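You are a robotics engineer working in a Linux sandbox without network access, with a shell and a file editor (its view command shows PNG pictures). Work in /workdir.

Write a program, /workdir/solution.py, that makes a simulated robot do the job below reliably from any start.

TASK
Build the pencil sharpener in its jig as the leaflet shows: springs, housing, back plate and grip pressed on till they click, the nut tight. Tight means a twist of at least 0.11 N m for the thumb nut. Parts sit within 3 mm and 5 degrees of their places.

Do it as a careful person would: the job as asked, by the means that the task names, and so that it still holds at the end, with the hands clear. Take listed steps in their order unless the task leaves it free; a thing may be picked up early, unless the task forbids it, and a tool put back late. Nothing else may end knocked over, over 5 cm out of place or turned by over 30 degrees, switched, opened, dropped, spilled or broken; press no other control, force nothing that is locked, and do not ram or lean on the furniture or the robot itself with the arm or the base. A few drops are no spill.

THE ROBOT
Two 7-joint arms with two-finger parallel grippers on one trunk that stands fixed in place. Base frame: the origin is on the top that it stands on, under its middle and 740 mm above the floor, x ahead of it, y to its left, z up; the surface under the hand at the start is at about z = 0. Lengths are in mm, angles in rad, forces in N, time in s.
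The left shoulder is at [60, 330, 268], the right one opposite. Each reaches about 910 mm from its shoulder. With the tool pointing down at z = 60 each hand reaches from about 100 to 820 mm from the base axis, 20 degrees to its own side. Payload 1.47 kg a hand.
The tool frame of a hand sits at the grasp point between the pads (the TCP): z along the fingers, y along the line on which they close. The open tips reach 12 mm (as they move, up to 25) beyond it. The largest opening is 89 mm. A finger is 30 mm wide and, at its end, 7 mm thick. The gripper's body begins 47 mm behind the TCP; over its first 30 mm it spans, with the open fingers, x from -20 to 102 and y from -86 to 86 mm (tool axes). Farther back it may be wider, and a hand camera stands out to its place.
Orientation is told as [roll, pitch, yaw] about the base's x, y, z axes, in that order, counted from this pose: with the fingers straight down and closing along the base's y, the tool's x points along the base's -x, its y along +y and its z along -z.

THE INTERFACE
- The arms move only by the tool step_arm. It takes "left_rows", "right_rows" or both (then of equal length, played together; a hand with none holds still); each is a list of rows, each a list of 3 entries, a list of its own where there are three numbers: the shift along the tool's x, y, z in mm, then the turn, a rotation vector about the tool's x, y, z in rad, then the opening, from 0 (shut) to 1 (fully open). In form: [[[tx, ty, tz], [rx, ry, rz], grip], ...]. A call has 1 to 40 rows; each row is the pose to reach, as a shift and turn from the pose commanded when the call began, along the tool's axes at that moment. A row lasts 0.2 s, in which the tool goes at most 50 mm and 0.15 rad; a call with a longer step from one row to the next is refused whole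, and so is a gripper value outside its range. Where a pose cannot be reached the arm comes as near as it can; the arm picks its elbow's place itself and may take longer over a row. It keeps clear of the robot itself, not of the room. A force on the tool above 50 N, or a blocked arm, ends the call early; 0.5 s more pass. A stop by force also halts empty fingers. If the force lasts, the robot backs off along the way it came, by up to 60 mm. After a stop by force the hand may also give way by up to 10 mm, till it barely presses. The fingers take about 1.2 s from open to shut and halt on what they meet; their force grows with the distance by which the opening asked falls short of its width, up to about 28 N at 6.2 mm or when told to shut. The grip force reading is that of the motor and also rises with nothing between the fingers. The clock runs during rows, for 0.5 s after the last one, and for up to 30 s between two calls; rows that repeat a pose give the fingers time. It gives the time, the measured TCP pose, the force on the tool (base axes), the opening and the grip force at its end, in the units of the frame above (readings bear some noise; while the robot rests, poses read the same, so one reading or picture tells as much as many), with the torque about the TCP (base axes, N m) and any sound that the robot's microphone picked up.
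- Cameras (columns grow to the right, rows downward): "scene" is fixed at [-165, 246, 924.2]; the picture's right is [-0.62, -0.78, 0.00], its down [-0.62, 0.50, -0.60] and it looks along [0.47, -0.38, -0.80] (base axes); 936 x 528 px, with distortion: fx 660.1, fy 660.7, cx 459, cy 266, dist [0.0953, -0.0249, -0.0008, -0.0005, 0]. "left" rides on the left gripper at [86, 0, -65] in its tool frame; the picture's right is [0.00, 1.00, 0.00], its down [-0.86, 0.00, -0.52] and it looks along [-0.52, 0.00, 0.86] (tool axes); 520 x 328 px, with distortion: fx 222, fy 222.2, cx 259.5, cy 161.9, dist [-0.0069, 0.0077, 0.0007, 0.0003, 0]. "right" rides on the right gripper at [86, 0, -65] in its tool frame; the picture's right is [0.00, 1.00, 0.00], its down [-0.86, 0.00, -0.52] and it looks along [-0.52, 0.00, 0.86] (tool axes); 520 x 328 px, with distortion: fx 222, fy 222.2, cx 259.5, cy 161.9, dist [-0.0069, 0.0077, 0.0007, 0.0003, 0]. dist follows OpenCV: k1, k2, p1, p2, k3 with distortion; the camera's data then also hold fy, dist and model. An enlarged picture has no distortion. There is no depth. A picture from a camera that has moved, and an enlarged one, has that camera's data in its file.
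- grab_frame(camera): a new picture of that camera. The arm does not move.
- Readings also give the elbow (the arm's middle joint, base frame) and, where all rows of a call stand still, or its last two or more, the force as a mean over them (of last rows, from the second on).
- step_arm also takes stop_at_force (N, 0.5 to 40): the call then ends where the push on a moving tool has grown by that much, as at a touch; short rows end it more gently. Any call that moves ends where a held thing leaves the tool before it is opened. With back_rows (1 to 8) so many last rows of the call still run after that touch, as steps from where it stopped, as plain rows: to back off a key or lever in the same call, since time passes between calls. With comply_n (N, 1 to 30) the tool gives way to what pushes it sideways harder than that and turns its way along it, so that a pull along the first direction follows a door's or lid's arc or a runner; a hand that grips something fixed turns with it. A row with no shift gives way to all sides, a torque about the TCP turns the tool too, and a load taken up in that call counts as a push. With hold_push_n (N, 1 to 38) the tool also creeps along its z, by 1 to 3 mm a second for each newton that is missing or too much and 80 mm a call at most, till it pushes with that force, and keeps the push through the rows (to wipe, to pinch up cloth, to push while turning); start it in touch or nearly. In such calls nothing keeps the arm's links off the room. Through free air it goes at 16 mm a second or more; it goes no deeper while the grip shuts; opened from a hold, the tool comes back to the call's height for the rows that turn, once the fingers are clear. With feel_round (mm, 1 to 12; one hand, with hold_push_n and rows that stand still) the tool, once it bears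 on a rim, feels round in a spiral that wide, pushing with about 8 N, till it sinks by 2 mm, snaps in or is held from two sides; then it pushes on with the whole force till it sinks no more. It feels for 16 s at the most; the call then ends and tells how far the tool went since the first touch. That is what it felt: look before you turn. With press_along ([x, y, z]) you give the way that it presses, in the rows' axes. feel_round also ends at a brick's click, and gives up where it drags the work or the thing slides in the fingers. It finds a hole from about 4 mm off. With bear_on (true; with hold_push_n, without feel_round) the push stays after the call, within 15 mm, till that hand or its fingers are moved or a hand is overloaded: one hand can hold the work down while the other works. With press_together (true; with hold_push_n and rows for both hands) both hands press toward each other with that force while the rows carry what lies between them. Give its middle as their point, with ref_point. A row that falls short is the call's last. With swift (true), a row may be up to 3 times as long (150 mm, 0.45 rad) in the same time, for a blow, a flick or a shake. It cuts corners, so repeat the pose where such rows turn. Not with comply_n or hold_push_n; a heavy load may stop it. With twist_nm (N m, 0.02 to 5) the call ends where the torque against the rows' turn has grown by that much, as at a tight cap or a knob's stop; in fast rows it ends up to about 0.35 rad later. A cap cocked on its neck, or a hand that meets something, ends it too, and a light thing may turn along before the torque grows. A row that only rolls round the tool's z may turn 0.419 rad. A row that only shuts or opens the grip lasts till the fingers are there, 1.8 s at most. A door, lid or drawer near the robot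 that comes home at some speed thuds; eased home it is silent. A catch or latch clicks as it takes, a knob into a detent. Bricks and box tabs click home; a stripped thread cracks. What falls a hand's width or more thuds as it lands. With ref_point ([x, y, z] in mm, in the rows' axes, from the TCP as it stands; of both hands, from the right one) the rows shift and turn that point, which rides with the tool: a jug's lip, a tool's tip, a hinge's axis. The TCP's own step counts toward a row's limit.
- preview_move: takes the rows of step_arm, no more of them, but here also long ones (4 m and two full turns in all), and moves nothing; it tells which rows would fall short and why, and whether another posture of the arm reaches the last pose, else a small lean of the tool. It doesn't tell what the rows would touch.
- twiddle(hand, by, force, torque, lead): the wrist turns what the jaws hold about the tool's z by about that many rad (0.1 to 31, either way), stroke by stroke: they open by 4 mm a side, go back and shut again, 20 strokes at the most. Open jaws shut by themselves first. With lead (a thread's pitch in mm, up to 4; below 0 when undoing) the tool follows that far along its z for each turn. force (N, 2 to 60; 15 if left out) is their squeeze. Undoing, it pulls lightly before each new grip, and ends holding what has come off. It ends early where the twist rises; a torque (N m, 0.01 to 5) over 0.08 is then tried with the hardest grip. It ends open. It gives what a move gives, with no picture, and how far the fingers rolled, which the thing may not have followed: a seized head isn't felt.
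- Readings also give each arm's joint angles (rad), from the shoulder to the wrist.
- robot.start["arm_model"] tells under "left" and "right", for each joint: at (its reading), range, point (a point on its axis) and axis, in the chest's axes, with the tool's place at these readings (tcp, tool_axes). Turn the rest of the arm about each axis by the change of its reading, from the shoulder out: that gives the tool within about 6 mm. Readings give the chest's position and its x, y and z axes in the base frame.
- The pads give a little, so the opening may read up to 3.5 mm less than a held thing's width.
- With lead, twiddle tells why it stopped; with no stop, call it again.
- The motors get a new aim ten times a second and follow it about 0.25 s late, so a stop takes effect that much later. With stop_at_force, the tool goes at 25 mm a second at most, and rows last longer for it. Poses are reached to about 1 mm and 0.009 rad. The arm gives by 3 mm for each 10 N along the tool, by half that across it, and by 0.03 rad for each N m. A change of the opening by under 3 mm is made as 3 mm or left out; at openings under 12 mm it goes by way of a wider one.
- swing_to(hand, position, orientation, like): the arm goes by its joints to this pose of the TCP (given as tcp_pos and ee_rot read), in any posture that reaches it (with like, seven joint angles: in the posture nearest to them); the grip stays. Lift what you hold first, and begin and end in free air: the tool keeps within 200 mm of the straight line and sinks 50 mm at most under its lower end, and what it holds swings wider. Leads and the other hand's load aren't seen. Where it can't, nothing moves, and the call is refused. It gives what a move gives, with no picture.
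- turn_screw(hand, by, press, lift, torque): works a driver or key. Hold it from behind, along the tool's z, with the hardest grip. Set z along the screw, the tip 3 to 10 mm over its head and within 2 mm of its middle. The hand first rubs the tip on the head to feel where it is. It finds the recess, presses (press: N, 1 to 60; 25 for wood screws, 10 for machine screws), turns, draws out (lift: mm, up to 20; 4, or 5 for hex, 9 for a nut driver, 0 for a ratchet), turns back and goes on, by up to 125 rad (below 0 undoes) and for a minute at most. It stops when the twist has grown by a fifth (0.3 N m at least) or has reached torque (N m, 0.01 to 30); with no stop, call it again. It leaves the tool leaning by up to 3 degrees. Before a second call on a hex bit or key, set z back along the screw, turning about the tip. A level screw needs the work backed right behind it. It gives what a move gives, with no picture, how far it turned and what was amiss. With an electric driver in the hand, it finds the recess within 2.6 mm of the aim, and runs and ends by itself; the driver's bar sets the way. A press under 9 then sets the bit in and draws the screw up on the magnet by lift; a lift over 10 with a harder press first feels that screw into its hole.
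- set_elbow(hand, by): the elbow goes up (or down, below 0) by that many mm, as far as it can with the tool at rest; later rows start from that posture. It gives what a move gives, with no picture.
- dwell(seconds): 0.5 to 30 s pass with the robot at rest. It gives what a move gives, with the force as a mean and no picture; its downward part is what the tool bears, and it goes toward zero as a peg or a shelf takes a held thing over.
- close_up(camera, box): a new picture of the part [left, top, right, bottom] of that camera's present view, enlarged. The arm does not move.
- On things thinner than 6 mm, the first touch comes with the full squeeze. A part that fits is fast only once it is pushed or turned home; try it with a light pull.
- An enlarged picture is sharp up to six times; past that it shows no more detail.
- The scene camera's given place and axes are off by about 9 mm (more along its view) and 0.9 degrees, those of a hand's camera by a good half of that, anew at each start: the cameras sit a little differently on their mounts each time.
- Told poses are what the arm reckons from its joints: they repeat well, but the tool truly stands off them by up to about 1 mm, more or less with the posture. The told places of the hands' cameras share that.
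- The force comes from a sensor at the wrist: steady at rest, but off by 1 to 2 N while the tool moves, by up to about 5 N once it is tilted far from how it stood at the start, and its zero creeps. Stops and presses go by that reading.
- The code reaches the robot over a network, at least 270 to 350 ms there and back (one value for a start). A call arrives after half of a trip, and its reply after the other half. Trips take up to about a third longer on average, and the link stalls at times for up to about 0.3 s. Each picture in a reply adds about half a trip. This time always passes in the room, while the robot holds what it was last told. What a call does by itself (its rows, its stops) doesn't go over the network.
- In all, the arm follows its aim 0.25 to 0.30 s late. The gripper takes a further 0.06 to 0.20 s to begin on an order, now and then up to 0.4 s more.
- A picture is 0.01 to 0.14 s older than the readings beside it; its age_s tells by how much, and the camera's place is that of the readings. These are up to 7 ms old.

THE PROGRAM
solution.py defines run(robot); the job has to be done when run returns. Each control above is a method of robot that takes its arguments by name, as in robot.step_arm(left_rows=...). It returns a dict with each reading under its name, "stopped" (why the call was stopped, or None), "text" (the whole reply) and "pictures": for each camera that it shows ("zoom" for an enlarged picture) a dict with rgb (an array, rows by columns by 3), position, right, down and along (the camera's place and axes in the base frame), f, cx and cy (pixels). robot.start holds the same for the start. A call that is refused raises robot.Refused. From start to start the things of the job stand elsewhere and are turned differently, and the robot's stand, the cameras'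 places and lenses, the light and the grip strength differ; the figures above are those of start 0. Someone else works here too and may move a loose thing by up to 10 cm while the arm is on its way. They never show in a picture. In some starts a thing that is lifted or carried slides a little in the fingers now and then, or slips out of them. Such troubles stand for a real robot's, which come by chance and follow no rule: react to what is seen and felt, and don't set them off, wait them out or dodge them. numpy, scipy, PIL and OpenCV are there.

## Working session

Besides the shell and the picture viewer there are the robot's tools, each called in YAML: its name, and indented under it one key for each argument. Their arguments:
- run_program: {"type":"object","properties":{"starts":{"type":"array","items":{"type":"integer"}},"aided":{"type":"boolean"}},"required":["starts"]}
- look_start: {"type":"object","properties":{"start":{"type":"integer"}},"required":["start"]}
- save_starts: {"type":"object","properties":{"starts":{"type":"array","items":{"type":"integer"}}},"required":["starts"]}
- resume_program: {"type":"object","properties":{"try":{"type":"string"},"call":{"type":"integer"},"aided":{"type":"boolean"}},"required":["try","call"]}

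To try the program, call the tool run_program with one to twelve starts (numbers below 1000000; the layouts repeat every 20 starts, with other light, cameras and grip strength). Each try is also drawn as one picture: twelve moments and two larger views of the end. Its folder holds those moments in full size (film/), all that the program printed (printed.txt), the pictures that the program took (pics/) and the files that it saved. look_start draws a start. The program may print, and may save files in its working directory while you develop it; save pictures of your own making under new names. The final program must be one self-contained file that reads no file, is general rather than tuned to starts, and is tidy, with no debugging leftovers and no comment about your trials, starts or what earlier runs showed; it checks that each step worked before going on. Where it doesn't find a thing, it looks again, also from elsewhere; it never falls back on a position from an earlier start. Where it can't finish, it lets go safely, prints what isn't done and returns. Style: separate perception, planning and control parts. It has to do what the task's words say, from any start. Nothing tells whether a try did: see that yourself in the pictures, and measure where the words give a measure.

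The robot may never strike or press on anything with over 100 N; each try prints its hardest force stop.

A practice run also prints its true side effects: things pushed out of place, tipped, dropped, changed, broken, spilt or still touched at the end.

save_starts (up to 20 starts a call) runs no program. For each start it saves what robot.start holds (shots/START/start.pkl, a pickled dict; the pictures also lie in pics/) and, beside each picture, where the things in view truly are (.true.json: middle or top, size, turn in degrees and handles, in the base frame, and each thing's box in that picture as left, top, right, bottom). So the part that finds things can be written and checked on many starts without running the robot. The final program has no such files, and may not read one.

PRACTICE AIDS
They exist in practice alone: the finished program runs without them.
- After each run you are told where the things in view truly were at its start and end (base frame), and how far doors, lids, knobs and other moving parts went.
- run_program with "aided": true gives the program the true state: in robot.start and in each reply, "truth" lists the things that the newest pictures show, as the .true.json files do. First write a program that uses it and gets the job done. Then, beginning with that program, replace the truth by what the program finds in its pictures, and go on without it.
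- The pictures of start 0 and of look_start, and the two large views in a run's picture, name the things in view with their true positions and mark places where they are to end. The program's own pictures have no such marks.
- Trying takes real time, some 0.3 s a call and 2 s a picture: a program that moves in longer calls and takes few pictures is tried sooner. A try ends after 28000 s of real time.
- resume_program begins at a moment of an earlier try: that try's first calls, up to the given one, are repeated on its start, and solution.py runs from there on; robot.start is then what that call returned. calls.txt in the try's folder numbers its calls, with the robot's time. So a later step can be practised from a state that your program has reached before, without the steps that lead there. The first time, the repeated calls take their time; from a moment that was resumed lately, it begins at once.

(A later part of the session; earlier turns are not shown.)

```bash
cd /workdir; cat src/00_head.py src/10_shape.py src/15_parts.py
```

```text
"""Builds the pencil sharpener in its jig, step by step as the leaflet shows.

Sections: geometry, part models, perception, planning, control, the job.
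Lengths are in mm, angles in rad, forces in N.  Poses are 4x4 matrices.
A hand's frame has its origin at the TCP, z towards the wrist and x away from the camera.
The jig's frame has its origin under the spindle, on the table, and x towards the chuck's tabs.
"""
from dataclasses import dataclass
from functools import cached_property

import cv2
import numpy as np
from scipy.spatial.transform import Rotation

# =============================================================================
# Geometry
# =============================================================================

def rigid(rotation=np.eye(3), position=(0, 0, 0)):
    pose = np.eye(4)
    pose[:3, :3], pose[:3, 3] = rotation, position
    return pose


def flat(x=0.0, y=0.0, z=0.0, yaw=0.0):
    """Pose of an upright thing."""
    c, s = np.cos(yaw), np.sin(yaw)
    return rigid([[c, -s, 0], [s, c, 0], [0, 0, 1]], (x, y, z))


def leaning(lean):
    """A turn about y that tips z towards -x."""
    return from_vector([0, 0, 0, 0, -lean, 0])


def inverse(pose):
    return rigid(pose[:3, :3].T, -pose[:3, :3].T @ pose[:3, 3])


def apply(pose, points):
    return np.asarray(points, float) @ pose[:3, :3].T + pose[:3, 3]


def from_vector(vector):
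    """Pose from a shift and a rotation vector."""
    return rigid(Rotation.from_rotvec(vector[3:]).as_matrix(), vector[:3])


def to_vector(pose):
    return np.r_[pose[:3, 3], Rotation.from_matrix(pose[:3, :3]).as_rotvec()]


def shifted(pose, dx=0.0, dy=0.0, dz=0.0):
    return flat(dx, dy, dz) @ pose


def yaw_of(pose):
    return float(np.arctan2(-pose[0, 1], pose[1, 1]))


def between(a, b, share):
    return a @ from_vector(share * to_vector(inverse(a) @ b))


def tilt_of(pose):
    return float(np.arccos(min(1.0, abs(pose[2, 2]))))


def wrap(angle, period=2 * np.pi):
    return (angle + period / 2) % period - period / 2


def unit(vectors):
    return vectors / np.maximum(np.linalg.norm(vectors, axis=-1, keepdims=True), 1e-9)


def cross2(a, b):
    return a[..., 0] * b[..., 1] - a[..., 1] * b[..., 0]


# =============================================================================
# Part models
# =============================================================================

@dataclass
class Prism:
    """An upright solid between two heights; its first loop is the outline, the others are holes."""
    loops: list
    low: float
    high: float
    colour: str = ""
    clear: bool = False

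    def __post_init__(self):
        self.starts = np.vstack(self.loops)
        self.runs = np.vstack([np.roll(loop, -1, 0) - loop for loop in self.loops])
        self.corner_min, self.corner_max = self.starts.min(0), self.starts.max(0)

    def covers(self, xy):
        rise = xy[:, None, 1] - self.starts[:, 1]
        spans = (rise >= 0) != (rise - self.runs[:, 1] >= 0)
        left = cross2(self.runs, xy[:, None] - self.starts) * self.runs[:, 1] > 0
        return (spans & left).sum(1) % 2 == 1

    def blocks(self, points, eye):
        """Which of the sight lines from the points to the eye pass through this solid."""
        rays = eye - points
        slope = np.where(np.abs(rays[:, 2]) < 1e-6, 1e-6, rays[:, 2])
        t = np.sort(np.c_[self.low - points[:, 2], self.high - points[:, 2]] / slope[:, None], axis=1).clip(0, 1)
        a, b = points[:, :2] + t[:, :1] * rays[:, :2], points[:, :2] + t[:, 1:] * rays[:, :2]
        near = np.flatnonzero((t[:, 1] > t[:, 0]) & (np.maximum(a, b) > self.corner_min).all(1)
                              & (np.minimum(a, b) < self.corner_max).all(1))
        hit = np.zeros(len(points), bool)
        if len(near):
            a, step = a[near], (b - a)[near, None]
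            gap = self.starts - a[:, None]
            det = cross2(step, self.runs) + 1e-12
            s, u = cross2(gap, self.runs) / det, cross2(gap, step) / det
            hit[near] = ((s > 0) & (s < 1) & (u >= 0) & (u < 1)).any(1) | self.covers(a)
        return hit


class Shape:
    """A rigid thing: solids that hide and collide, and points on the edges that a camera can see.

    An edge point has a tangent and an outward direction.  With a radius it lies inside a rounded
    edge or on a cylinder's axis, and what is seen is the silhouette at that distance from it.
    """

    def __init__(self, spacing=1.0):
        self.spacing = spacing
        self.prisms = []
        self.rows = []
        self._edges = None

    @property
    def edges(self):
        if self._edges is None:
            table = np.vstack(self.rows)
            self._edges = table[:, :3], table[:, 3:6], table[:, 6:9], table[:, 9], table[:, 10]
        return self._edges

    def count(self, length, least=2):
        return max(least, int(round(length / self.spacing)))

    def add(self, points, tangents, outward, radius=0.0, weight=1.0):
        n = len(points)
        self.rows.append(np.c_[points, np.broadcast_to(tangents, (n, 3)), np.broadcast_to(outward, (n, 3)),
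                               np.full(n, radius), np.full(n, weight)])
        self._edges = None

    def line(self, a, b, outward, radius=0.0, weight=1.0):
        a, b = np.array(a, float), np.array(b, float)
        n = self.count(np.linalg.norm(b - a))
        self.add(a + np.outer((np.arange(n) + 0.5) / n, b - a), unit(b - a), outward, radius, weight)

    def arc(self, x, y, z, r, start=0.0, sweep=2 * np.pi, side=1, radius=0.0, weight=1.0):
        n = self.count(r * sweep, int(sweep * 4))
        angle = start + sweep * (np.arange(n) + 0.5) / n
        c, s, zero = np.cos(angle), np.sin(angle), np.zeros(n)
        self.add(np.c_[x + r * c, y + r * s, zero + z], np.c_[-s, c, zero], np.c_[side * c, side * s, zero + 0.5],
                 radius, weight)

    def flanks(self, x, y, r, low, high, weight=1.0):
        """The two silhouettes of an upright cylinder."""
        for a, b in ((low, high), (high, low)):
            self.line((x, y, a), (x, y, b), (0, 0, 0), r, weight)

    def rim(self, x0, x1, y0, y1, z, corners=(0, 0), side=1, radius=0.0, weight=1.0):
        """A level rectangle; corners are the radii at its low-x and high-x ends."""
        back, front = corners
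        self.line((x0 + back, y0, z), (x1 - front, y0, z), (0, -side, 0.5), radius, weight)
        self.line((x0 + back, y1, z), (x1 - front, y1, z), (0, side, 0.5), radius, weight)
        self.line((x0, y0 + back, z), (x0, y1 - back, z), (-side, 0, 0.5), radius, weight)
        self.line((x1, y0 + front, z), (x1, y1 - front, z), (side, 0, 0.5), radius, weight)
        for x, y, r, start in corner_arcs(x0, x1, y0, y1, corners):
            if r > 1:
                self.arc(x, y, z, r, start, np.pi / 2, side, radius, weight)

    def uprights(self, x0, x1, y0, y1, low, high, corners=(0, 0), weight=1.0):
        for x, y, r, start in corner_arcs(x0, x1, y0, y1, corners):
            middle = start + np.pi / 4
            self.line((x, y, low), (x, y, high), (np.cos(middle), np.sin(middle), 0), r, weight)

    def solid(self, outline, low, high, colour, holes=(), clear=False):
        self.prisms.append(Prism([outline, *holes], low, high, colour, clear))

    def box(self, x0, x1, y0, y1, low, high, colour, corners=(0, 0), holes=(), bevel=0.0, weight=1.0, foot=0.5):
        """A block; its top edges may be rounded by the bevel, and its foot line counts less."""
        y0, y1 = sorted((y0, y1))
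        self.solid(rectangle(x0, x1, y0, y1, corners), low, high - 0.6 * bevel, colour, holes)
        inner = tuple(max(0.0, r - bevel) for r in corners)
        self.rim(x0 + bevel, x1 - bevel, y0 + bevel, y1 - bevel, high - bevel, inner, 1, bevel, weight)
        if foot:
            self.rim(x0, x1, y0, y1, low + 0.5 * bevel, corners, weight=weight * foot)
        self.uprights(x0, x1, y0, y1, low + bevel, high - bevel, corners, weight)

    def guide(self, x0, x1, y0, y1, low, high, colour, inset, taper):
        """A block whose top is chamfered."""
        y0, y1 = sorted((y0, y1))
        self.box(x0, x1, y0, y1, low, high - taper, colour)
        self.solid(rectangle(x0 + inset, x1 - inset, y0 + inset, y1 - inset), high - taper, high, colour)
        self.rim(x0 + inset, x1 - inset, y0 + inset, y1 - inset, high, weight=0.5)

    def cylinder(self, x, y, r, low, high, colour, bore=0.0, bevel=0.0, weight=1.0, foot=0.5):
        self.solid(circle(x, y, r), low, high - 0.6 * bevel, colour, [circle(x, y, bore)] if bore else ())
        self.flanks(x, y, r, low + bevel, high - bevel, weight)
        self.arc(x, y, high - bevel, r - bevel, radius=bevel, weight=weight)
        if foot:
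            self.arc(x, y, low + bevel, r, weight=weight * foot)
        if bore:
            self.arc(x, y, high - bevel, bore, side=-1, weight=weight)

    def pin(self, x, y, r, low, high, colour, tip, taper=2.0, weight=1.0):
        """A rod whose end tapers to the tip radius."""
        self.solid(circle(x, y, r), low, high - taper, colour)
        self.solid(circle(x, y, tip), high - taper, high, colour)
        self.flanks(x, y, r, low + 1, high - taper, weight)
        self.arc(x, y, high, tip, weight=weight)

    def teeth(self, count, root, tip, z, phase=0.0, weight=1.0):
        """The outline of a gear's teeth, inner ones if the tip radius is the smaller."""
        side = np.sign(tip - root)
        for middle in phase + np.arange(count) * 2 * np.pi / count:
            angles = middle + np.array([-0.7, -0.3, -0.13, 0.13, 0.3]) * 2 * np.pi / count
            corners = np.c_[np.cos(angles), np.sin(angles)] * np.c_[[root, root, tip, tip, root]]
            for a, b in zip(corners, corners[1:]):
                self.line((*a, z), (*b, z), (*(side * unit(b - a)[::-1] * [1, -1]), 0.5), weight=weight)


def joined(bodies):
    """One shape made of several upright ones, given as (shape, pose)."""
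    whole = Shape()
    for shape, pose in bodies:
        pose = flat(*pose[:3, 3], yaw_of(pose))
        turn, (x, y, z) = pose[:3, :3].T, pose[:3, 3]
        points, tangents, outward, radius, weight = shape.edges
        whole.rows.append(np.c_[apply(pose, points), tangents @ turn, outward @ turn, radius, weight])
        whole.prisms += [Prism([loop @ turn[:2, :2] + (x, y) for loop in p.loops], p.low + z, p.high + z, p.colour, p.clear)
                         for p in shape.prisms]
    return whole


def corner_arcs(x0, x1, y0, y1, corners):
    back, front = corners
    return [(x1 - front, y1 - front, front, 0.0), (x0 + back, y1 - back, back, np.pi / 2),
            (x0 + back, y0 + back, back, np.pi), (x1 - front, y0 + front, front, 1.5 * np.pi)]


def rectangle(x0, x1, y0, y1, corners=(0, 0)):
    return np.array([(x + r * np.cos(start + a), y + r * np.sin(start + a))
                     for x, y, r, start in corner_arcs(x0, x1, y0, y1, corners)
                     for a in np.linspace(0, np.pi / 2, 7 if r > 0 else 1)])


def circle(x, y, r):
    angle = np.linspace(0, 2 * np.pi, 16 if r < 6 else 32, endpoint=False)
    return np.c_[x + r * np.cos(angle), y + r * np.sin(angle)]


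BODY = (-82, 30, -29, 29)
BODY_CORNERS = (4.4, 13.5)
RODS = [(16.5, 16.5), (-16.5, -16.5)]
POSTS = [(-16.5, 16.5), (16.5, -16.5)]
ROLLER_ORBIT, CRANK_LENGTH = 10.5, 46.0


def jig_shape():
    shape = Shape(1.2)
    shape.box(-96, 54, -45, 45, 0, 10, "dark", corners=(4, 4), bevel=0.9)
    shape.box(-85.5, -29.5, -34, 34, 10, 22.5, "grey")
    shape.guide(-29.5, -23.5, -20, 20, 10, 15.5, "grey", 1.0, 1.5)
    for side in (1, -1):
        shape.box(-38, -14, side * 45, side * 67, 0, 3, "dark")
        shape.guide(6, 22, side * 23.5, side * 35.5, 10, 22.5, "grey", 1.0, 1.5)
        shape.guide(23.5, 29.5, side * 16, side * 22, 10, 15.5, "grey", 1.0, 1.5)
        for x0, x1, y0, y1 in ((-78, -66, 29.5, 35.5), (6, 18, 29.5, 35.5), (-88.5, -82.5, 12, 24), (30.5, 34.5, 16, 22)):
            shape.guide(x0, x1, side * y0, side * y1, 10, 28, "brass", 1.0, 2.0)
    return shape


def block_shape():
    shape = Shape(1.5)
    shape.box(-100, 100, -25, 25, 0, 12, "wood", corners=(4.4, 4.4), bevel=0.5)
    return shape


def chuck_shape():
    shape = Shape(1.0)
    shape.box(-23, 23, -23, 23, 0, 12, "brass", corners=(7.5, 7.5), bevel=0.7, holes=[circle(0, 0, 5.5)])
    shape.arc(0, 0, 11.5, 5.5, side=-1)
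    for side, (x, y) in zip((1, -1), RODS):
        shape.pin(x, y, 2.5, 12, 46, "steel", 1.5)
        shape.box(23, 40, side * 5, side * 13, 0, 10, "cream", bevel=1, weight=0.5)
    return shape


def front_plate_shape():
    shape = Shape(1.0)
    window, bores = (-75.5, -32.5, -23.5, 23.5), [(0, 0, 4.55)] + [(x, y, 3.1) for x, y in RODS]
    shape.box(*BODY, 0, 8, "teal", BODY_CORNERS, [rectangle(*window)] + [circle(*bore) for bore in bores], bevel=0.5)
    for z in (0, 8):
        shape.rim(*window, z, side=-1)
        for x, y, r in bores:
            shape.arc(x, y, z, r, side=-1)
    shape.cylinder(0, 0, 11, 8, 12.5, "teal", bore=8.4)
    for x, y in POSTS:
        shape.cylinder(x, y, 4, 8, 48, "teal")
        shape.pin(x, y, 2, 48, 58, "teal", 1.2)
    for lip in ((-21, 9, 24, 25.6), (-21, 9, -25.6, -24), (25, 26.6, -9, 9), (-78.6, -77, -9, 9)):
        shape.box(*lip, 8, 12, "teal", bevel=0.6, weight=0.4)
    return shape


def spring_shape():
    shape = Shape(0.5)
    shape.cylinder(0, 0, 5.25, 0, 20, "steel", weight=0.3)
    shape.cylinder(0, 0, 5.4, 20, 29, "black", bevel=0.4)
    return shape


def drawer_shape():
    shape = Shape(1.0)
    shape.box(-21, 21, -23, 23, 0, 54, "clear")
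    shape.prisms[0].clear = True
    shape.solid(rectangle(12.6, 16.7, -19.7, 19.7), 54, 54.1, "red")
    shape.rim(12.6, 16.7, -19.7, 19.7, 54.1, weight=2)
    return shape


def sleeve_shape(radius, height, bore, colour):
    shape = Shape(0.5)
    shape.cylinder(0, 0, radius, 0, height, colour, bore=bore, bevel=0.4)
    return shape


def spindle_shape():
    shape = Shape(0.5)
    shape.cylinder(0, 0, 3.5, 2, 10, "steel")
    shape.cylinder(0, 0, 8, 10, 15, "steel")
    shape.box(6.5, 14.8, -4.5, 4.5, 10.5, 14.3, "steel")
    shape.pin(ROLLER_ORBIT, 0, 2, 14.3, 40, "steel", 1.2)
    shape.cylinder(0, 0, 4, 15, 65, "steel")
    shape.box(-2.8, 2.8, -2.8, 2.8, 65, 71, "steel", weight=2, foot=1)
    shape.pin(0, 0, 2.5, 72, 84, "steel", 1.5, taper=1)
    return shape


def roller_shape():
    shape = Shape(0.5)
    shape.cylinder(0, 0, 6, 0, 22, "steel", weight=0.4)
    shape.solid(circle(0, 0, 5), 22, 28, "brass", [circle(0, 0, 2.3)])
    shape.arc(0, 0, 28, 2.3, side=-1, weight=3)
    return shape


def ring_gear_shape():
    shape = Shape(0.8)
    shape.solid(circle(0, 0, 21), 0, 8, "cream", [circle(0, 0, 15.5)])
    shape.flanks(0, 0, 21, 0, 8)
    for z, weight in ((0, 0.5), (8, 1.0)):
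        shape.arc(0, 0, z, 21, weight=weight)
    for x, y in POSTS:
        shape.cylinder(x, y, 4.7, 0, 8, "cream", bore=2.4, weight=2)
    return shape


def housing_shape():
    shape = Shape(1.5)
    inside, corners = (-79, 27, -26, 26), (1.4, 10.5)
    shape.box(*BODY, 0, 52, "red", BODY_CORNERS, [rectangle(*inside, corners)])
    for z in (0, 52):
        shape.rim(*inside, z, corners, side=-1)
    return shape


def back_plate_shape():
    shape = Shape(1.2)
    shape.box(*BODY, 3, 11, "teal", BODY_CORNERS, [circle(0, 0, 4.6)], bevel=0.6)
    shape.arc(0, 0, 11, 4.6, side=-1, weight=2)
    return shape


def crank_shape():
    shape = Shape(0.6)
    taper = np.arcsin((9 - 6) / CRANK_LENGTH)
    ends = [(0, 9, -np.pi / 2 - taper, np.pi + 2 * taper), (-CRANK_LENGTH, 6, np.pi / 2 + taper, np.pi - 2 * taper)]
    outline = [(x + r * np.cos(a), r * np.sin(a)) for x, r, start, sweep in ends for a in start + np.linspace(0, sweep, 12)]
    shape.solid(np.array(outline), 0, 8, "steel", [rectangle(-3.2, 3.2, -3.2, 3.2)])
    for z in (0, 8):
        for x, r, start, sweep in ends:
            shape.arc(x, 0, z, r, start, sweep)
        shape.line((*outline[11], z), (*outline[12], z), (0, 1, 0.5))
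        shape.line((*outline[23], z), (*outline[0], z), (0, -1, 0.5))
    for x, r, _, _ in ends:
        shape.flanks(x, 0, r, 0, 8)
    shape.rim(-3.2, 3.2, -3.2, 3.2, 8, side=-1)
    shape.pin(-CRANK_LENGTH, 0, 2.5, 8, 24, "steel", 1.5)
    return shape


def grip_shape():
    shape = Shape(0.5)
    shape.cylinder(0, 0, 7.6, 0, 16.7, "cream", foot=1)
    for r, high in ((8.6, 20), (6.5, 25)):
        shape.solid(circle(0, 0, r), 19, high, "cream")
        shape.arc(0, 0, high, r)
    return shape


def nut_shape():
    shape = Shape(0.6)
    shape.cylinder(0, 0, 12, 4, 13, "brass", weight=0.5)
    shape.arc(0, 0, 13, 2.8, side=-1, weight=3)
    return shape


@dataclass
class Grasp:
    """Where the fingers take a part: the middle between the pads, the height of the tips and the hand's heading."""
    x: float
    tip: float
    yaw: float
    width: float
    aside: float = 0.0

    def hand(self):
        """The hand's pose in the part's frame; aside puts the part that far towards the camera's edge of the pads."""
        return flat(self.x, 0, 0, self.yaw) @ flat(self.aside, 0, self.tip + finger_reach(self.width))


def grasps(x, tip, width, yaw=0.0, ways=2, aside=0.0):
    return [Grasp(x, tip, yaw + i * 2 * np.pi / ways, width, aside) for i in range(ways)]


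@dataclass(eq=False)
class Part:
    """A thing on the table, and for the sharpener's parts how it is taken and fitted.

    seat: its place in the jig's frame.  base: the part that it has to line up with.
    turns: in how many ways it looks the same when turned.  halts: heights above the seat at which it is lined up.
    """
    name: str
    shape: Shape
    seat: np.ndarray = None
    base: "Part" = None
    grasps: list = ()
    turns: int = 1
    halts: tuple = ()
    clicks: bool = False


ROUND = 24
JIG = Part("jig", jig_shape(), flat())
BLOCK = Part("pegged block", block_shape(), turns=2)
CHUCK = Part("chuck", chuck_shape(), flat(0, 0, 10), JIG, grasps(-11.75, 3, 46), 1, (21,))
FRONT = Part("front plate", front_plate_shape(), flat(0, 0, 22.5), JIG, grasps(-20, 2, 58), 1, (38,))
SPRINGS = [Part(f"spring {i + 1}", spring_shape(), flat(x, y, 30.5), CHUCK, grasps(0, 20, 10.8, -np.pi / 4), ROUND, (30,), True)
           for i, (x, y) in enumerate(RODS)]
BUSH = Part("bush", sleeve_shape(8, 14, 4.05, "brass"), flat(0, 0, 30.5), FRONT, grasps(0, 6.5, 16, np.pi / 4, aside=12.7), ROUND, (48, 8))
DRAWER = Part("drawer", drawer_shape(), flat(-54, 0, 22.5), FRONT, grasps(0, 32, 46), 1, (16,))
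SPINDLE = Part("spindle", spindle_shape(), flat(0, 0, 34.5, np.pi), BUSH, grasps(0, 46, 8), 1, (14,))
ROLLER = Part("roller", roller_shape(), flat(-ROLLER_ORBIT, 0, 49.5), SPINDLE, grasps(0, 20, 12), ROUND, (29,))
RING = Part("ring gear", ring_gear_shape(), flat(0, 0, 70.5), FRONT, grasps(0, 2, 42, -np.pi / 4), 2, (14,))
HOUSING = Part("housing", housing_shape(), flat(0, 0, 30.5), FRONT, grasps(-26, 36, 58), 1, (56, 8), True)
BACK = Part("back plate", back_plate_shape(), flat(0, 0, 79.5), HOUSING, grasps(-22, 4.5, 58), 1, (41, 7), True)
COLLAR = Part("collar", sleeve_shape(9, 8, 4.85, "black"), flat(0, 0, 90.5), SPINDLE, grasps(0, 2, 18, ways=8), ROUND, (32,))
CRANK = Part("crank", crank_shape(), flat(0, 0, 99.5), SPINDLE, grasps(-8, 2, 18), 1, (23,))
GRIP = Part("grip", grip_shape(), flat(-CRANK_LENGTH, 0, 107.5), CRANK, grasps(0, 10, 17, ways=8), ROUND, (20,), True)
NUT = Part("thumb nut", nut_shape(), flat(0, 0, 107.5), SPINDLE, grasps(0, 5, 24, ways=8), ROUND, (15,))
STEPS = [CHUCK, FRONT, *SPRINGS, BUSH, DRAWER, SPINDLE, ROLLER, RING, HOUSING, BACK, COLLAR, CRANK, GRIP, NUT]
PEGS = {SPINDLE: flat(-70, 0, 2), ROLLER: flat(-15, 0, 12), SPRINGS[0]: flat(30, 0, 12), SPRINGS[1]: flat(75, 0, 12)}

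FULL_OPENING = 88.8
TOOL_AXES = np.array([-1.0, 1.0, -1.0])


def finger_reach(opening):
    """How far the tips lie beyond the TCP; the fingers swing on links."""
    return float(np.sqrt(55 ** 2 - (opening / 2 - 8.93) ** 2) - 30.04)


def hand_boxes(opening):
    """The hand as boxes (x0, x1, y0, y1, z0) in its own frame, each reaching up to the wrist."""
    tip, gap = -finger_reach(opening), opening / 2
    finger = [(-16, 16, gap, gap + 7, tip), (-8, 8, gap + 7, gap + 14, tip + 8), (-18, 18, gap, gap + 30, tip + 41),
              (-20, 20, gap, gap + 42, tip + 55)]
    return finger + [(x0, x1, -y1, -y0, z) for x0, x1, y0, y1, z in finger] + [(-102, 38, -38, 38, 47)]


def fingers_shape(opening):
    """What the fingers hide from the hand's own camera."""
    shape = Shape()
    for x0, x1, y0, y1, z in hand_boxes(opening)[:-1]:
        shape.solid(rectangle(x0, x1, y0, y1), z, 100, "black")
    return shape
```

```bash
cd /workdir; cat src/20_view.py src/30_fit.py src/35_search.py
```

```text
# =============================================================================
# Perception
# =============================================================================

class View:
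    """An undistorted picture by a hand's camera (x right, y down, z along the view), and how the hand stood."""

    def __init__(self, picture, hand, mount, opening):
        self.rgb = picture["rgb"]
        self.focal = picture["f"]
        self.centre = np.array([picture["cx"], picture["cy"]])
        self.size = np.array(self.rgb.shape[1::-1])
        self.hand, self.opening, self.fingers = hand, opening, (fingers_shape(opening), hand)
        self.pose = hand @ mount
        self._slopes = {}

    @cached_property
    def channels(self):
        """Brightness and two colour differences."""
        r, g, b = cv2.split(self.rgb.astype(np.float32))
        return cv2.merge([(r + g + b) / 3, r - g, (r + g) / 2 - b])

    @cached_property
    def clear(self):
        """One in the picture, zero at its border and where the fingers are."""
        mask = np.zeros(self.size[::-1], np.float32)
        mask[3:-3, 3:-3] = 1
        for prism in self.fingers[0].prisms:
            corners = [(*corner, z) for corner in prism.loops[0] for z in (prism.low - 2, 60)]
            pixels = self.project(apply(self.hand, corners)).clip(-9999, 9999).astype(np.int32)
            cv2.fillConvexPoly(mask, cv2.convexHull(pixels), 0)
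        return mask

    def project(self, points):
        local = (points - self.pose[:3, 3]) @ self.pose[:3, :3]
        return self.centre + self.focal * local[..., :2] / np.maximum(local[..., 2:], 1.0)

    def rays(self, pixels):
        pixels = (np.asarray(pixels, float) - self.centre) / self.focal
        return np.concatenate([pixels, np.ones_like(pixels[..., :1])], -1) @ self.pose[:3, :3].T

    def onto_plane(self, pixels, z):
        rays = self.rays(pixels)
        return self.pose[:3, 3] + rays * (z - self.pose[2, 3]) / np.minimum(rays[..., 2:], -1e-3)

    def contains(self, pixels, margin=3):
        return ((pixels > margin) & (pixels < self.size - 1 - margin)).all(-1)

    def slopes(self, blur):
        """The channels' gradients by column and by row, and the brightness."""
        if blur not in self._slopes:
            picture = cv2.GaussianBlur(self.channels, (0, 0), blur)
            self._slopes[blur] = [cv2.Scharr(picture, -1, dx, 1 - dx, scale=blur / 32) for dx in (1, 0)]
            self._slopes[blur].append(picture[..., 0] + 25.0)
        return self._slopes[blur]

    def edge_strength(self, pixels, normals, offsets, blur):
        """At places along each normal: the slope across the edge, and its contrast if it runs the expected way."""
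        tangents = normals[:, ::-1] * [-1, 1]
        across = along = level = 0.0
        for slide in (-1.5 * blur, 0.0, 1.5 * blur):
            at = ((pixels + slide * tangents)[:, None] + offsets[:, None] * normals[:, None]).astype(np.float32)
            gx, gy, light = (cv2.remap(g, at[..., 0], at[..., 1], cv2.INTER_LINEAR, borderMode=cv2.BORDER_REPLICATE)
                             for g in self.slopes(blur))
            across = across + gx * normals[:, None, :1] + gy * normals[:, None, 1:]
            along = along + gx * tangents[:, None, :1] + gy * tangents[:, None, 1:]
            level = level + light
        size = np.linalg.norm(across, axis=2)
        return size, np.maximum(0.0, size - 0.8 * np.linalg.norm(along, axis=2)) / level


def hidden(points, eye, bodies):
    """Which points the bodies, as (shape, pose), hide from the eye."""
    result = np.zeros(len(points), bool)
    for shape, pose in bodies:
        back = inverse(pose)
        local, local_eye = apply(back, points), apply(back, eye)
        for prism in shape.prisms:
            if not prism.clear:
                result |= prism.blocks(local, local_eye)
    return result


def contour(shape, pose, eye):
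    """The shape's edge points as seen from the eye: places, tangents, outward directions and which of them exist."""
    points, tangents, outward, radius, _ = shape.edges
    upright = (radius > 0) & (np.abs(tangents[:, 2]) > 0.99)
    points, tangents, outward = apply(pose, points), tangents @ pose[:3, :3].T, outward @ pose[:3, :3].T
    sight = unit(points - eye)
    side = unit(np.cross(tangents, sight))
    facing = (side * outward).sum(1)
    side[facing < -1e-6] *= -1
    on_corner = np.abs(outward).sum(1) > 1e-6
    exists = ~(upright & on_corner & (np.abs(facing) < 0.7))
    outward = np.where(upright[:, None], side, outward)
    on_silhouette = upright | ((outward * sight).sum(1) > -0.35)
    side = np.where(on_silhouette[:, None], side, unit(outward + 0.5 * pose[:3, 2]))
    return points + radius[:, None] * side, tangents, outward, exists


class EdgeTrace:
    """The visible edge points of a shape in one view, with the picture's edges along their normals."""

    def __init__(self, view, shape, pose, others, reach, blur=1.0):
        eye = view.pose[:3, 3]
        points, tangents, outward, exists = contour(shape, pose, eye)
        pixels = view.project(points)
        index = np.flatnonzero(exists & view.contains(pixels))
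        index = index[~hidden(points[index] + 0.25 * outward[index], eye, [(shape, pose)])]
        free = points[index] + 0.25 * outward[index] + 0.8 * unit(eye - points[index])
        index = index[~hidden(free, eye, [view.fingers, *others])]
        self.view, self.index = view, index
        self.points, self.pixels = points[index], pixels[index]
        run = view.project(self.points + 0.01 * tangents[index]) - self.pixels
        self.normals = unit(run)[:, ::-1] * [1, -1]
        self.scale = view.focal / np.linalg.norm(pose[:3, 3] - eye)
        self.weights = shape.edges[4][index] * np.minimum(1.0, np.linalg.norm(run, axis=1) / 0.01 / self.scale + 0.1)
        steps = int(np.ceil(max(4.0, reach * self.scale) / (0.6 * blur)))
        self.offsets = np.arange(-steps, steps + 1) * 0.6 * blur
        if len(index):
            size, strength = view.edge_strength(self.pixels, self.normals, self.offsets, blur)
            self._find_peaks(size, strength)

    def _find_peaks(self, size, strength):
        before, here, after = size[:, :-2], size[:, 1:-1], size[:, 2:]
        peak = (here > before) & (here >= after)
        quality = strength[:, 1:-1] ** 2
        quality = np.where(peak, quality / (quality + 0.025 ** 2), 0.0)
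        bend = np.minimum(before - 2 * here + after, -1e-9)
        place = self.offsets[1:-1] + np.clip(0.5 * (before - after) / bend, -1, 1) * (self.offsets[1] - self.offsets[0])
        best = np.argsort(-quality, axis=1)[:, :max(4, len(self.offsets) // 8)]
        self.peaks, self.quality = np.take_along_axis(place, best, 1), np.take_along_axis(quality, best, 1)

    def displacement(self, points):
        return ((self.view.project(points) - self.pixels) * self.normals).sum(-1)

    def match(self, shift, width):
        """For edge points shifted along their normals: how far off the picture's edge is, and how sure that is."""
        miss = self.peaks - shift[:, None]
        share = self.quality * np.exp(-0.5 * (miss / width) ** 2)
        total = share.sum(1)
        return (share * miss).sum(1) / (total + 1e-9), total / (total + 0.25), share.max(1)


@dataclass
class Fit:
    """A pose found in pictures: the share of its edges that the pictures bear out, and how many were in view."""
    pose: np.ndarray
    score: float
    points: int


def sensitivities(trace, pivot):
    """How far each edge point moves across its edge, in pixels, for small shifts and turns about the pivot."""
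    arms = trace.points - pivot[:3, 3]
    moves = [np.broadcast_to(axis, arms.shape) for axis in pivot[:3, :3].T]
    moves += [np.cross(axis, arms) for axis in pivot[:3, :3].T]
    return np.stack([trace.displacement(trace.points + 1e-4 * move) / 1e-4 for move in moves], 1)


def traces_of(views, shape, pose, others, width):
    traces = []
    for view in views:
        scale = view.focal / np.linalg.norm(pose[:3, 3] - view.pose[:3, 3])
        trace = EdgeTrace(view, shape, pose, others, 2.5 * width, 1.0 if width * scale < 5 else 2.0)
        if len(trace.index):
            traces.append(trace)
    return traces


def settle(traces, jacobians, width, spread, offset):
    """The step in the unknowns that lays the edge points on the pictures' edges, given their prior spread."""
    step = np.zeros(len(spread))
    for _ in range(8):
        matrix, pull = np.diag(spread ** -2.0), -(offset + step) / spread ** 2
        for trace, jacobian in zip(traces, jacobians):
            pixels = max(0.8, width * trace.scale)
            miss, sure, _ = trace.match(jacobian @ step, pixels)
            weight = sure * trace.weights / (3 * pixels ** 2)
            matrix += jacobian.T @ (jacobian * weight[:, None])
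            pull += jacobian.T @ (weight * miss)
        step += np.linalg.solve(matrix, pull)
    return step


def rate(views, shape, pose, others=(), width=0.25):
    traces = traces_of(views, shape, pose, others, width)
    if not traces:
        return Fit(pose, 0.0, 0)
    found = np.concatenate([t.match(np.zeros(len(t.index)), max(1.0, width * t.scale))[2] for t in traces])
    weights = np.concatenate([t.weights for t in traces])
    return Fit(pose, float(found @ weights / (weights.sum() + 3)), len(weights))


def refine(views, shape, pose, spread, others=(), widths=(1.5, 0.8, 0.4, 0.2, 0.2), pivot=None, start=None, width=0.25):
    """Fits a shape's pose; spread is the uncertainty of the given pose along and about the pivot's axes."""
    pivot = pose if pivot is None else pivot
    spread, rest = np.array(spread, float), inverse(pivot) @ pose
    offset = np.zeros(6) if start is None else to_vector(inverse(pivot) @ start @ inverse(rest))
    for stage in widths:
        frame = pivot @ from_vector(offset)
        traces = traces_of(views, shape, frame @ rest, others, stage)
        step = settle(traces, [sensitivities(trace, frame) for trace in traces], stage, spread, offset)
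        offset = to_vector(from_vector(offset) @ from_vector(step))
    return rate(views, shape, pivot @ from_vector(offset) @ rest, others, width)


def calibrate(views, shape, pose, mount):
    """Fits the camera's mount, together with the pose of a thing that it has seen with the hand at several headings."""
    spread = np.array([10, 10, 0.05, 0.002, 0.002, 0.1, 5, 5, 5, 0.01, 0.01, 0.01])
    offset = np.zeros(12)
    for width in (4, 3, 2, 1.2, 0.7, 0.4, 0.25, 0.2, 0.2):
        frame = pose @ from_vector(offset[:6])
        traces = traces_of(views, shape, frame, (), width)
        jacobians = [np.c_[sensitivities(t, frame), -sensitivities(t, t.view.pose)] for t in traces]
        offset += settle(traces, jacobians, width, spread, offset)
        for view in views:
            view.pose = view.hand @ mount @ from_vector(offset[6:])
    return rate(views, shape, pose @ from_vector(offset[:6])), mount @ from_vector(offset[6:])


class EdgeMap:
    """The edges in some views as they would lie on a level plane, at 1 mm a pixel; directions are kept as doubled angles."""

    def __init__(self, views, low, high, z):
        self.low = np.floor(low)
        size = (np.ceil(high) - self.low).astype(int)
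        self.edges, seen = np.zeros((*size[::-1], 2), np.float32), np.zeros(size[::-1], np.float32)
        for view in views:
            outline = view.onto_plane(view.size * [(0, 0), (1, 0), (1, 1), (0, 1)], z)[:, :2] - self.low
            first, last = outline.min(0).clip(0, size).astype(int), outline.max(0).clip(0, size).astype(int)
            if (last - first > 8).all():
                edges, weight = self._flattened(view, self.low + first, last - first, z)
                window = np.s_[first[1]:last[1], first[0]:last[0]]
                self.edges[window] += edges * weight[..., None]
                seen[window] += weight
        self.edges /= np.maximum(seen, 0.05)[..., None]

    @staticmethod
    def _flattened(view, corner, size, z):
        x, y = np.meshgrid(corner[0] + np.arange(size[0]), corner[1] + np.arange(size[1]))
        points = np.dstack([x, y, np.full(x.shape, z)])
        pixels = view.project(points).astype(np.float32)
        height = view.pose[2, 3] - z
        weight = (height / np.linalg.norm(points - view.pose[:3, 3], axis=2)) ** 2
        weight *= (weight > 0.2) * cv2.remap(view.clear, pixels[..., 0], pixels[..., 1], cv2.INTER_NEAREST)
        picture = cv2.GaussianBlur(view.channels, (0, 0), max(0.5, 0.4 * view.focal / height))
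        picture = cv2.remap(picture, pixels[..., 0], pixels[..., 1], cv2.INTER_LINEAR, borderMode=cv2.BORDER_REPLICATE)
        picture = cv2.GaussianBlur(picture, (0, 0), 0.7)
        gx, gy = (cv2.Scharr(picture, -1, dx, 1 - dx, scale=1 / 32) for dx in (1, 0))
        doubled = np.dstack([(gx * gx - gy * gy).sum(2), (2 * gx * gy).sum(2)])
        floor = (0.025 * (picture[..., :1] + 25.0)) ** 2
        return doubled / (np.linalg.norm(doubled, axis=2, keepdims=True) + floor), weight.astype(np.float32)

    def matches(self, points, tangents, weights, period, count):
        """The best places and yaws, as (score, x, y, yaw), for a flat figure that repeats after that period."""
        middle = (points.min(0) + points.max(0)) / 2
        radius = np.linalg.norm(points - middle, axis=1).max()
        cell = int(np.clip(round(radius / 25), 1, 4))
        rows, columns = np.array(self.edges.shape[:2]) // cell
        edges = self.edges[:rows * cell, :columns * cell].reshape(rows, cell, columns, cell, 2).mean((1, 3))
        half = int(radius / cell) + 2
        edges = cv2.copyMakeBorder(edges, half, half, half, half, cv2.BORDER_CONSTANT)
        direction, found = 2 * np.arctan2(tangents[:, 0], -tangents[:, 1]), []
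        for yaw in np.arange(0, period, 2 * cell / radius) if period else [0.0]:
            turn = flat(yaw=yaw)[:2, :2]
            column, row = np.round((points - middle) @ turn.T / cell).astype(int).T + half
            figure = np.zeros((2 * half + 1, 2 * half + 1, 2), np.float32)
            np.add.at(figure, (row, column), np.c_[np.cos(direction + 2 * yaw), np.sin(direction + 2 * yaw)] * weights[:, None])
            scores = cv2.matchTemplate(edges, figure, cv2.TM_CCORR) / weights.sum()
            for _ in range(count if not period else 3):
                _, score, _, place = cv2.minMaxLoc(scores)
                cv2.circle(scores, place, max(6, half // 2), -1.0, -1)
                centre = self.low + (np.array(place) + 0.5) * cell - 0.5
                found.append((score, centre, yaw, centre - turn @ middle))
        best = []
        for score, centre, yaw, origin in sorted(found, key=lambda match: -match[0]):
            if all(np.linalg.norm(centre - c) > radius / 2 or abs(wrap(yaw - a, period or 1)) > 0.6 for _, c, a, _ in best):
                best.append((score, centre, yaw, origin))
                if len(best) == count:
                    break
        return [(score, *origin, yaw) for score, _, yaw, origin in best]


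def main_face(shape):
    """The height at which the shape has the most level edges, and those edges."""
    points, tangents, _, radius, weights = shape.edges
    heights = np.where(np.abs(tangents[:, 2]) < 0.01, points[:, 2] + radius, np.inf)
    levels = np.unique(heights[np.isfinite(heights)].round())[::-1]
    z = max(levels, key=lambda level: weights[np.abs(heights - level) < 1.6].sum())
    near = np.abs(heights - z) < 1.6
    return float(np.mean(heights[near])), points[near, :2], tangents[near, :2], weights[near]


def best_views(views, shape, pose, count):
    """The views that show most of a thing, and largest."""
    points = apply(pose, shape.edges[0][::7])

    def worth(view):
        pixels = view.project(points)
        column, row = pixels[view.contains(pixels)].astype(int).T
        return (view.clear[row, column].sum() / len(points)) ** 2 * view.focal / np.linalg.norm(pose[:3, 3] - view.pose[:3, 3])

    worths = np.array([worth(view) for view in views])
    return [views[i] for i in np.argsort(-worths)[:count] if worths[i] > 0.05]


def search(views, shape, low, high, z=0.0, turns=1, others=(), count=6):
    """Looks for an upright thing that stands at that height within a rectangle; gives the fits, best first."""
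    face, points, tangents, weights = main_face(shape)
    period = 0.0 if turns == ROUND else 2 * np.pi / turns
    fits = []
    for _, x, y, yaw in EdgeMap(views, low, high, z + face).matches(points, tangents, weights, period, count):
        pose = flat(x, y, z, yaw)
        spread = (4, 4, 0.5, 1e-4, 1e-4, 0.06 if period else 1e-4)
        fits.append(refine(best_views(views, shape, pose, 3), shape, pose, spread, others, (2.5, 1.5, 0.8, 0.6), width=0.6))
    return sorted(fits, key=lambda fit: -fit.score)
```

```bash
cd /workdir; cat src/40_plan.py src/50_control.py; cat dev/build.sh dev/off.py dev/lay.py dev/d_common.py dev/d_cal.py
```

```text
# =============================================================================
# Planning
# =============================================================================

def polar(base, hand):
    """A hand pose about an arm's base: radius, azimuth, height, turn (0 with the camera outermost) and lean."""
    dx, dy = hand[:2, 3] - base
    azimuth, heading = np.arctan2(dy, dx), yaw_of(hand)
    upright = flat(yaw=-heading) @ hand
    return np.array([np.hypot(dx, dy), azimuth, hand[2, 3], wrap(heading - azimuth - np.pi),
                     np.arctan2(-upright[0, 2], upright[2, 2])])


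def from_polar(base, radius, azimuth, z, turn=0.0, lean=0.0):
    return flat(*base, 0, azimuth) @ flat(radius, 0, z, np.pi + turn) @ leaning(lean)


def arc_between(base, start, goal):
    """Poses that go round the base rather than across it, and never wind the wrist through its end stop."""
    a, b = polar(base, start), polar(base, goal)
    change = b - a
    length = np.linalg.norm([change[0], change[1] * max(a[0], b[0]), change[2]])
    n = int(max(1, np.ceil(length / 44), np.ceil((abs(change[1] + change[3]) + abs(change[4])) / 0.135)))
    return [from_polar(base, *(a + change * i / n)) for i in range(1, n)] + [goal]


class Kinematics:
    """An arm's joints.  The arm is always kept with its elbow straight above the line from its base to its wrist."""

    FREE = [0, 1, 3, 4, 5, 6]

    def __init__(self, model, chest):
        self.rest, self.limits = np.array(model["at"]), np.array(model["range"])
        self.points, self.axes = np.add(model["point"], chest), unit(np.array(model["axis"]))
        self.hand = rigid(Rotation.from_matrix(np.transpose(model["tool_axes"]) * TOOL_AXES).as_matrix(), np.add(model["tcp"], chest))
        self.base = self.points[0, :2]

    def chain(self, angles):
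        """The hand's pose, and each joint's place and axis."""
        pose, points, axes = np.eye(4), [], []
        for point, axis, turn in zip(self.points, self.axes, Rotation.from_rotvec(self.axes * np.c_[angles - self.rest]).as_matrix()):
            points.append(apply(pose, point))
            axes.append(pose[:3, :3] @ axis)
            pose = pose @ rigid(turn, point - turn @ point)
        return pose @ self.hand, np.array(points), np.array(axes)

    def solve(self, goal):
        """The joint angles for a hand pose, or None."""
        _, azimuth, _, turn, _ = polar(self.base, goal)
        angles = np.array([azimuth * np.sign(self.axes[0, 2]), 0.0, 0.0, 2.0, 0.0, 1.15, 0.0])
        angles[6] = turn * np.sign(self.chain(angles)[2][6, 2])
        for _ in range(40):
            pose, points, axes = self.chain(angles)
            miss = np.r_[goal[:3, 3] - pose[:3, 3], 300 * to_vector(goal @ inverse(pose))[3:]]
            if np.abs(miss).max() < 0.2:
                angles[[4, 6]] = wrap(angles[[4, 6]])
                inside = (angles > self.limits[:, 0] + 0.02) & (angles < self.limits[:, 1] - 0.02)
                return angles if inside.all() else None
            jacobian = np.c_[np.cross(axes, pose[:3, 3] - points), 300 * axes][self.FREE].T
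            step = jacobian.T @ np.linalg.solve(jacobian @ jacobian.T + 100 * np.eye(6), miss)
            angles[self.FREE] += step / max(1.0, 3 * np.abs(step).max())
        return None


# =============================================================================
# Control
# =============================================================================

class Stuck(Exception):
    """A step that can't be done."""


class Arm:
    """One arm with its gripper and camera.  It keeps count of the pose last commanded, as rows start from that."""

    ROW_SHIFT, ROW_TURN, ROWS = 45.0, 0.14, 40

    def __init__(self, robot, side):
        self.robot, self.side = robot, side
        self.reading = robot.start
        self.joints = Kinematics(robot.start["arm_model"][side], robot.start["chest position"])
        self.base = self.joints.base
        self.aim, self.grip = self.pose, 1.0
        picture = robot.start["pictures"][side]
        self.told_mount = inverse(self.pose) @ rigid(camera_axes(picture), picture["position"])
        self.mount = self.told_mount
        self.lens = picture["f"], np.array([picture["cx"], picture["cy"]]), np.array(picture["rgb"].shape[1::-1])

    def read(self, name):
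        return np.array(self.reading[f"{self.side}_{name}"], float)

    @property
    def pose(self):
        return rigid(Rotation.from_euler("xyz", self.read("ee_rot")).as_matrix(), self.read("tcp_pos"))

    @property
    def opening(self):
        return float(self.read("grip_width"))

    def rows(self, poses):
        steps = [to_vector(inverse(self.aim) @ pose) for pose in poses]
        return {f"{self.side}_rows": [[(TOOL_AXES * s[:3]).tolist(), (TOOL_AXES * s[3:]).tolist(), self.grip] for s in steps]}

    def can_follow(self, poses):
        """Whether the joints, and the robot's own body, let the hand pass through these poses."""
        keep = np.unique(np.linspace(len(poses) - 1, 0, self.ROWS).round().astype(int))
        return "every row is in reach" in self.robot.preview_move(**self.rows([poses[i] for i in keep]))["text"]

    def follow(self, poses, stride=ROW_SHIFT, **options):
        """Moves through the poses in straight lines; returns why the move was stopped, or None."""
        path = [self.aim]
        for goal in poses:
            start, step = path[-1], to_vector(inverse(path[-1]) @ goal)
            n = int(max(1, np.ceil(np.linalg.norm(step[:3]) / stride), np.ceil(np.linalg.norm(step[3:]) / self.ROW_TURN)))
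            path += [between(start, goal, (i + 1) / n) for i in range(n)]
        for first in range(1, len(path), self.ROWS):
            part = path[first:first + self.ROWS]
            self.reading = self.robot.step_arm(**self.rows(part), **options)
            if self.reading["stopped"]:
                self.aim = nearest_on([self.aim] + part, self.pose)
                return self.reading["stopped"]
            self.aim = part[-1]
        return None

    def swing(self, goal):
        """Goes by the joints, into the posture with the elbow straight above the line from the base to the hand."""
        like = self.joints.solve(goal).tolist()
        self.reading = self.robot.swing_to(hand=self.side, position=goal[:3, 3].tolist(), like=like,
                                           orientation=Rotation.from_matrix(goal[:3, :3]).as_euler("xyz").tolist())
        self.aim = goal

    def arrive(self, goal, tolerance=0.3, wiggle=0.025):
        """Comes to the pose from a little above and aside in yaw, since very small steps are not made."""
        for _ in range(3):
            stopped = self.follow([goal @ flat(0, 0, 3.5, wiggle), goal], stop_at_force=6)
            miss = to_vector(inverse(goal) @ self.pose)
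            if stopped or (np.hypot(*miss[:2]) < tolerance and np.abs(miss[3:]).max() < 0.02 * tolerance):
                break
            self.aim = self.pose
        return stopped

    def open_to(self, width):
        self.grip = float(np.clip(width / FULL_OPENING, 0, 1))
        self.reading = self.robot.step_arm(**self.rows([self.aim]))

    def picture(self, box):
        picture = self.robot.close_up(camera=self.side, box=[float(v) for v in box])["pictures"]["zoom"]
        hand = rigid(camera_axes(picture) @ self.told_mount[:3, :3].T, self.read("tcp_pos"))
        return View(picture, hand, self.mount, self.opening)

    def picture_of(self, points, margin=4.0):
        """The largest picture that holds these points."""
        focal, centre, size = self.lens
        local = apply(inverse(self.pose @ self.mount), points)
        pixels = (centre + focal * local[:, :2] / np.maximum(local[:, 2:], 1.0)).clip(0, size)
        low, high = pixels.min(0) - margin, pixels.max(0) + margin
        span = size * np.clip(((high - low) / size).max(), 1 / 6, 1)
        corner = ((low + high - span) / 2).clip(0, size - span)
        return self.picture([*corner, *(corner + span)])


def camera_axes(picture):
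    return Rotation.from_matrix(np.c_[picture["right"], picture["down"], picture["along"]]).as_matrix()


def nearest_on(path, pose):
    """The pose on the path that lies nearest to the given one."""
    options = []
    for a, b in zip(path, path[1:]):
        run = b[:3, 3] - a[:3, 3]
        options.append(between(a, b, np.clip((pose[:3, 3] - a[:3, 3]) @ run / (run @ run + 1e-9), 0, 1)))
    return min(options, key=lambda option: np.linalg.norm(to_vector(inverse(option) @ pose) * [1, 1, 1, 30, 30, 30]))


#!/bin/bash
# usage: build.sh [extra dev files appended]
cd /workdir; cat src/[0-9]*.py "$@" > solution.py
import glob,sys
for f in sorted(glob.glob('/workdir/src/[0-9]*.py')): exec(open(f).read())
exec(open('/workdir/dev/d_common.py').read())
sys.path.insert(0,'/workdir/dev'); from mont import mont
import json,glob,numpy as np,pickle
def layout(s):
    d={}
    for f in sorted(glob.glob(f'/workdir/shots/{s}/pics/*.true.json')):
        for t in json.load(open(f))['things']:
            n=t['name']
            if n=='feed spring':
                n='spring0' if 'spring0' not in d or d['spring0']['centre']==t['centre'] else 'spring1'
            d[n]=t
    return d
if __name__=='__main__':
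    for s in range(20):
        d=layout(s); o=[]
        for n,t in d.items():
            c=np.array(t['centre'][:2]); r=np.linalg.norm(c-[60,-330]); l=np.linalg.norm(c-[60,330]); p=np.linalg.norm(c)
            if r<215 or l<215 or p<160: o.append(f"{n}({c[0]:.0f},{c[1]:.0f}) "+(f"R{r:.0f}" if r<215 else '')+(f"L{l:.0f}" if l<215 else '')+(f" P{p:.0f}" if p<160 else ''))
        print(s,len(d),'; '.join(o))
    st=pickle.load(open('/workdir/shots/0/start.pkl','rb')); print(st['arm_model']['right']); print([k for k in st])
import pickle,time,os
np.set_printoptions(suppress=True,linewidth=170,precision=3)
def overlay(v,bodies,others=(),gain=1.3):
    im=np.clip(v.rgb[:,:,::-1]*gain,0,255).astype(np.uint8).copy()
    for i,(sh,po) in enumerate(bodies):
        tr=EdgeTrace(v,sh,po,list(others)+[b for j,b in enumerate(bodies) if j!=i],1.)
        q=tr.match(np.zeros(len(tr.index)),max(1.,.25*tr.scale))[2] if len(tr.index) else []
        for (x,y),k in zip(tr.pixels,q): cv2.circle(im,(int(x*8),int(y*8)),5,(0,255,0) if k>.3 else (0,0,255),-1,cv2.LINE_AA,3)
    return im
def pv(p):
    v=to_vector(p); return '[%.2f %.2f %.2f | %.3f %.3f %.3f]'%tuple(v)
def vdump(v): return dict(rgb=v.rgb,f=v.focal,cx=v.centre[0],cy=v.centre[1],hand=v.hand,opening=v.opening,mount=inverse(v.hand)@v.pose)
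def vload(d): return View(d,d['hand'],d['mount'],d['opening'])
def run(robot):
    L,R=Arm(robot,'left'),Arm(robot,'right'); out={'survey':[],'cal':[]}
    try:
        for a in (L,R):
            p=polar(a.base,a.aim); p[0]-=40; p[2]=400; print(a.follow([from_polar(a.base,*p)]))
        L.swing(from_polar(L.base,220,-.3,620))
        R.grip=0.
        R.swing(from_polar(R.base,380,1.0,330,0)); R.open_to(0); print(R.reading['stopped'],R.read('joint angles'))
        def tiles(): return [R.picture([u0,v0,u0+200,v0+126]) for v0 in (0,120) for u0 in (0,160,320)]
        V=[]
        for G in (flat(300,0,330,np.pi),flat(330,-330,330,np.pi),flat(330,130,330,-2.2)):
            path=arc_between(R.base,R.aim,G); print(R.can_follow(path),R.follow(path),R.read('joint angles'))
            V+=tiles()
            if len(V)==6:
                t=time.time(); f=search(V,JIG.shape,np.array([0,-400]),np.array([500,400])); print(time.time()-t,[(pv(k.pose),round(k.score,2)) for k in f]); J=f[0].pose
        out['survey']=[vdump(v) for v in V]
        R.grip=1.; C=[]
        for turn in (-2.3,-.75,.8,2.35):
            p=polar(R.base,J@flat(-21,0,150)); G=from_polar(R.base,*p[:3],turn)
            print(R.follow(arc_between(R.base,R.aim,G)),R.read('joint angles'),pv(inverse(G)@R.pose))
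            C.append(R.picture_of(apply(J,JIG.shape.edges[0])))
        t=time.time(); f,m=calibrate(C,JIG.shape,flat(*J[:2,3],0.4,yaw_of(J)),R.mount); print(time.time()-t,pv(f.pose),f.score,pv(inverse(R.mount)@m),pv(m))
        out['cal']=[vdump(v) for v in C]; out['mount']=m; out['jig']=f.pose; out['told']=R.told_mount
        for i,v in enumerate(C): cv2.imwrite(f'cal{i}.png',overlay(v,[(JIG.shape,f.pose)]))
    finally:
        pickle.dump(out,open('a.pkl','wb'))
```

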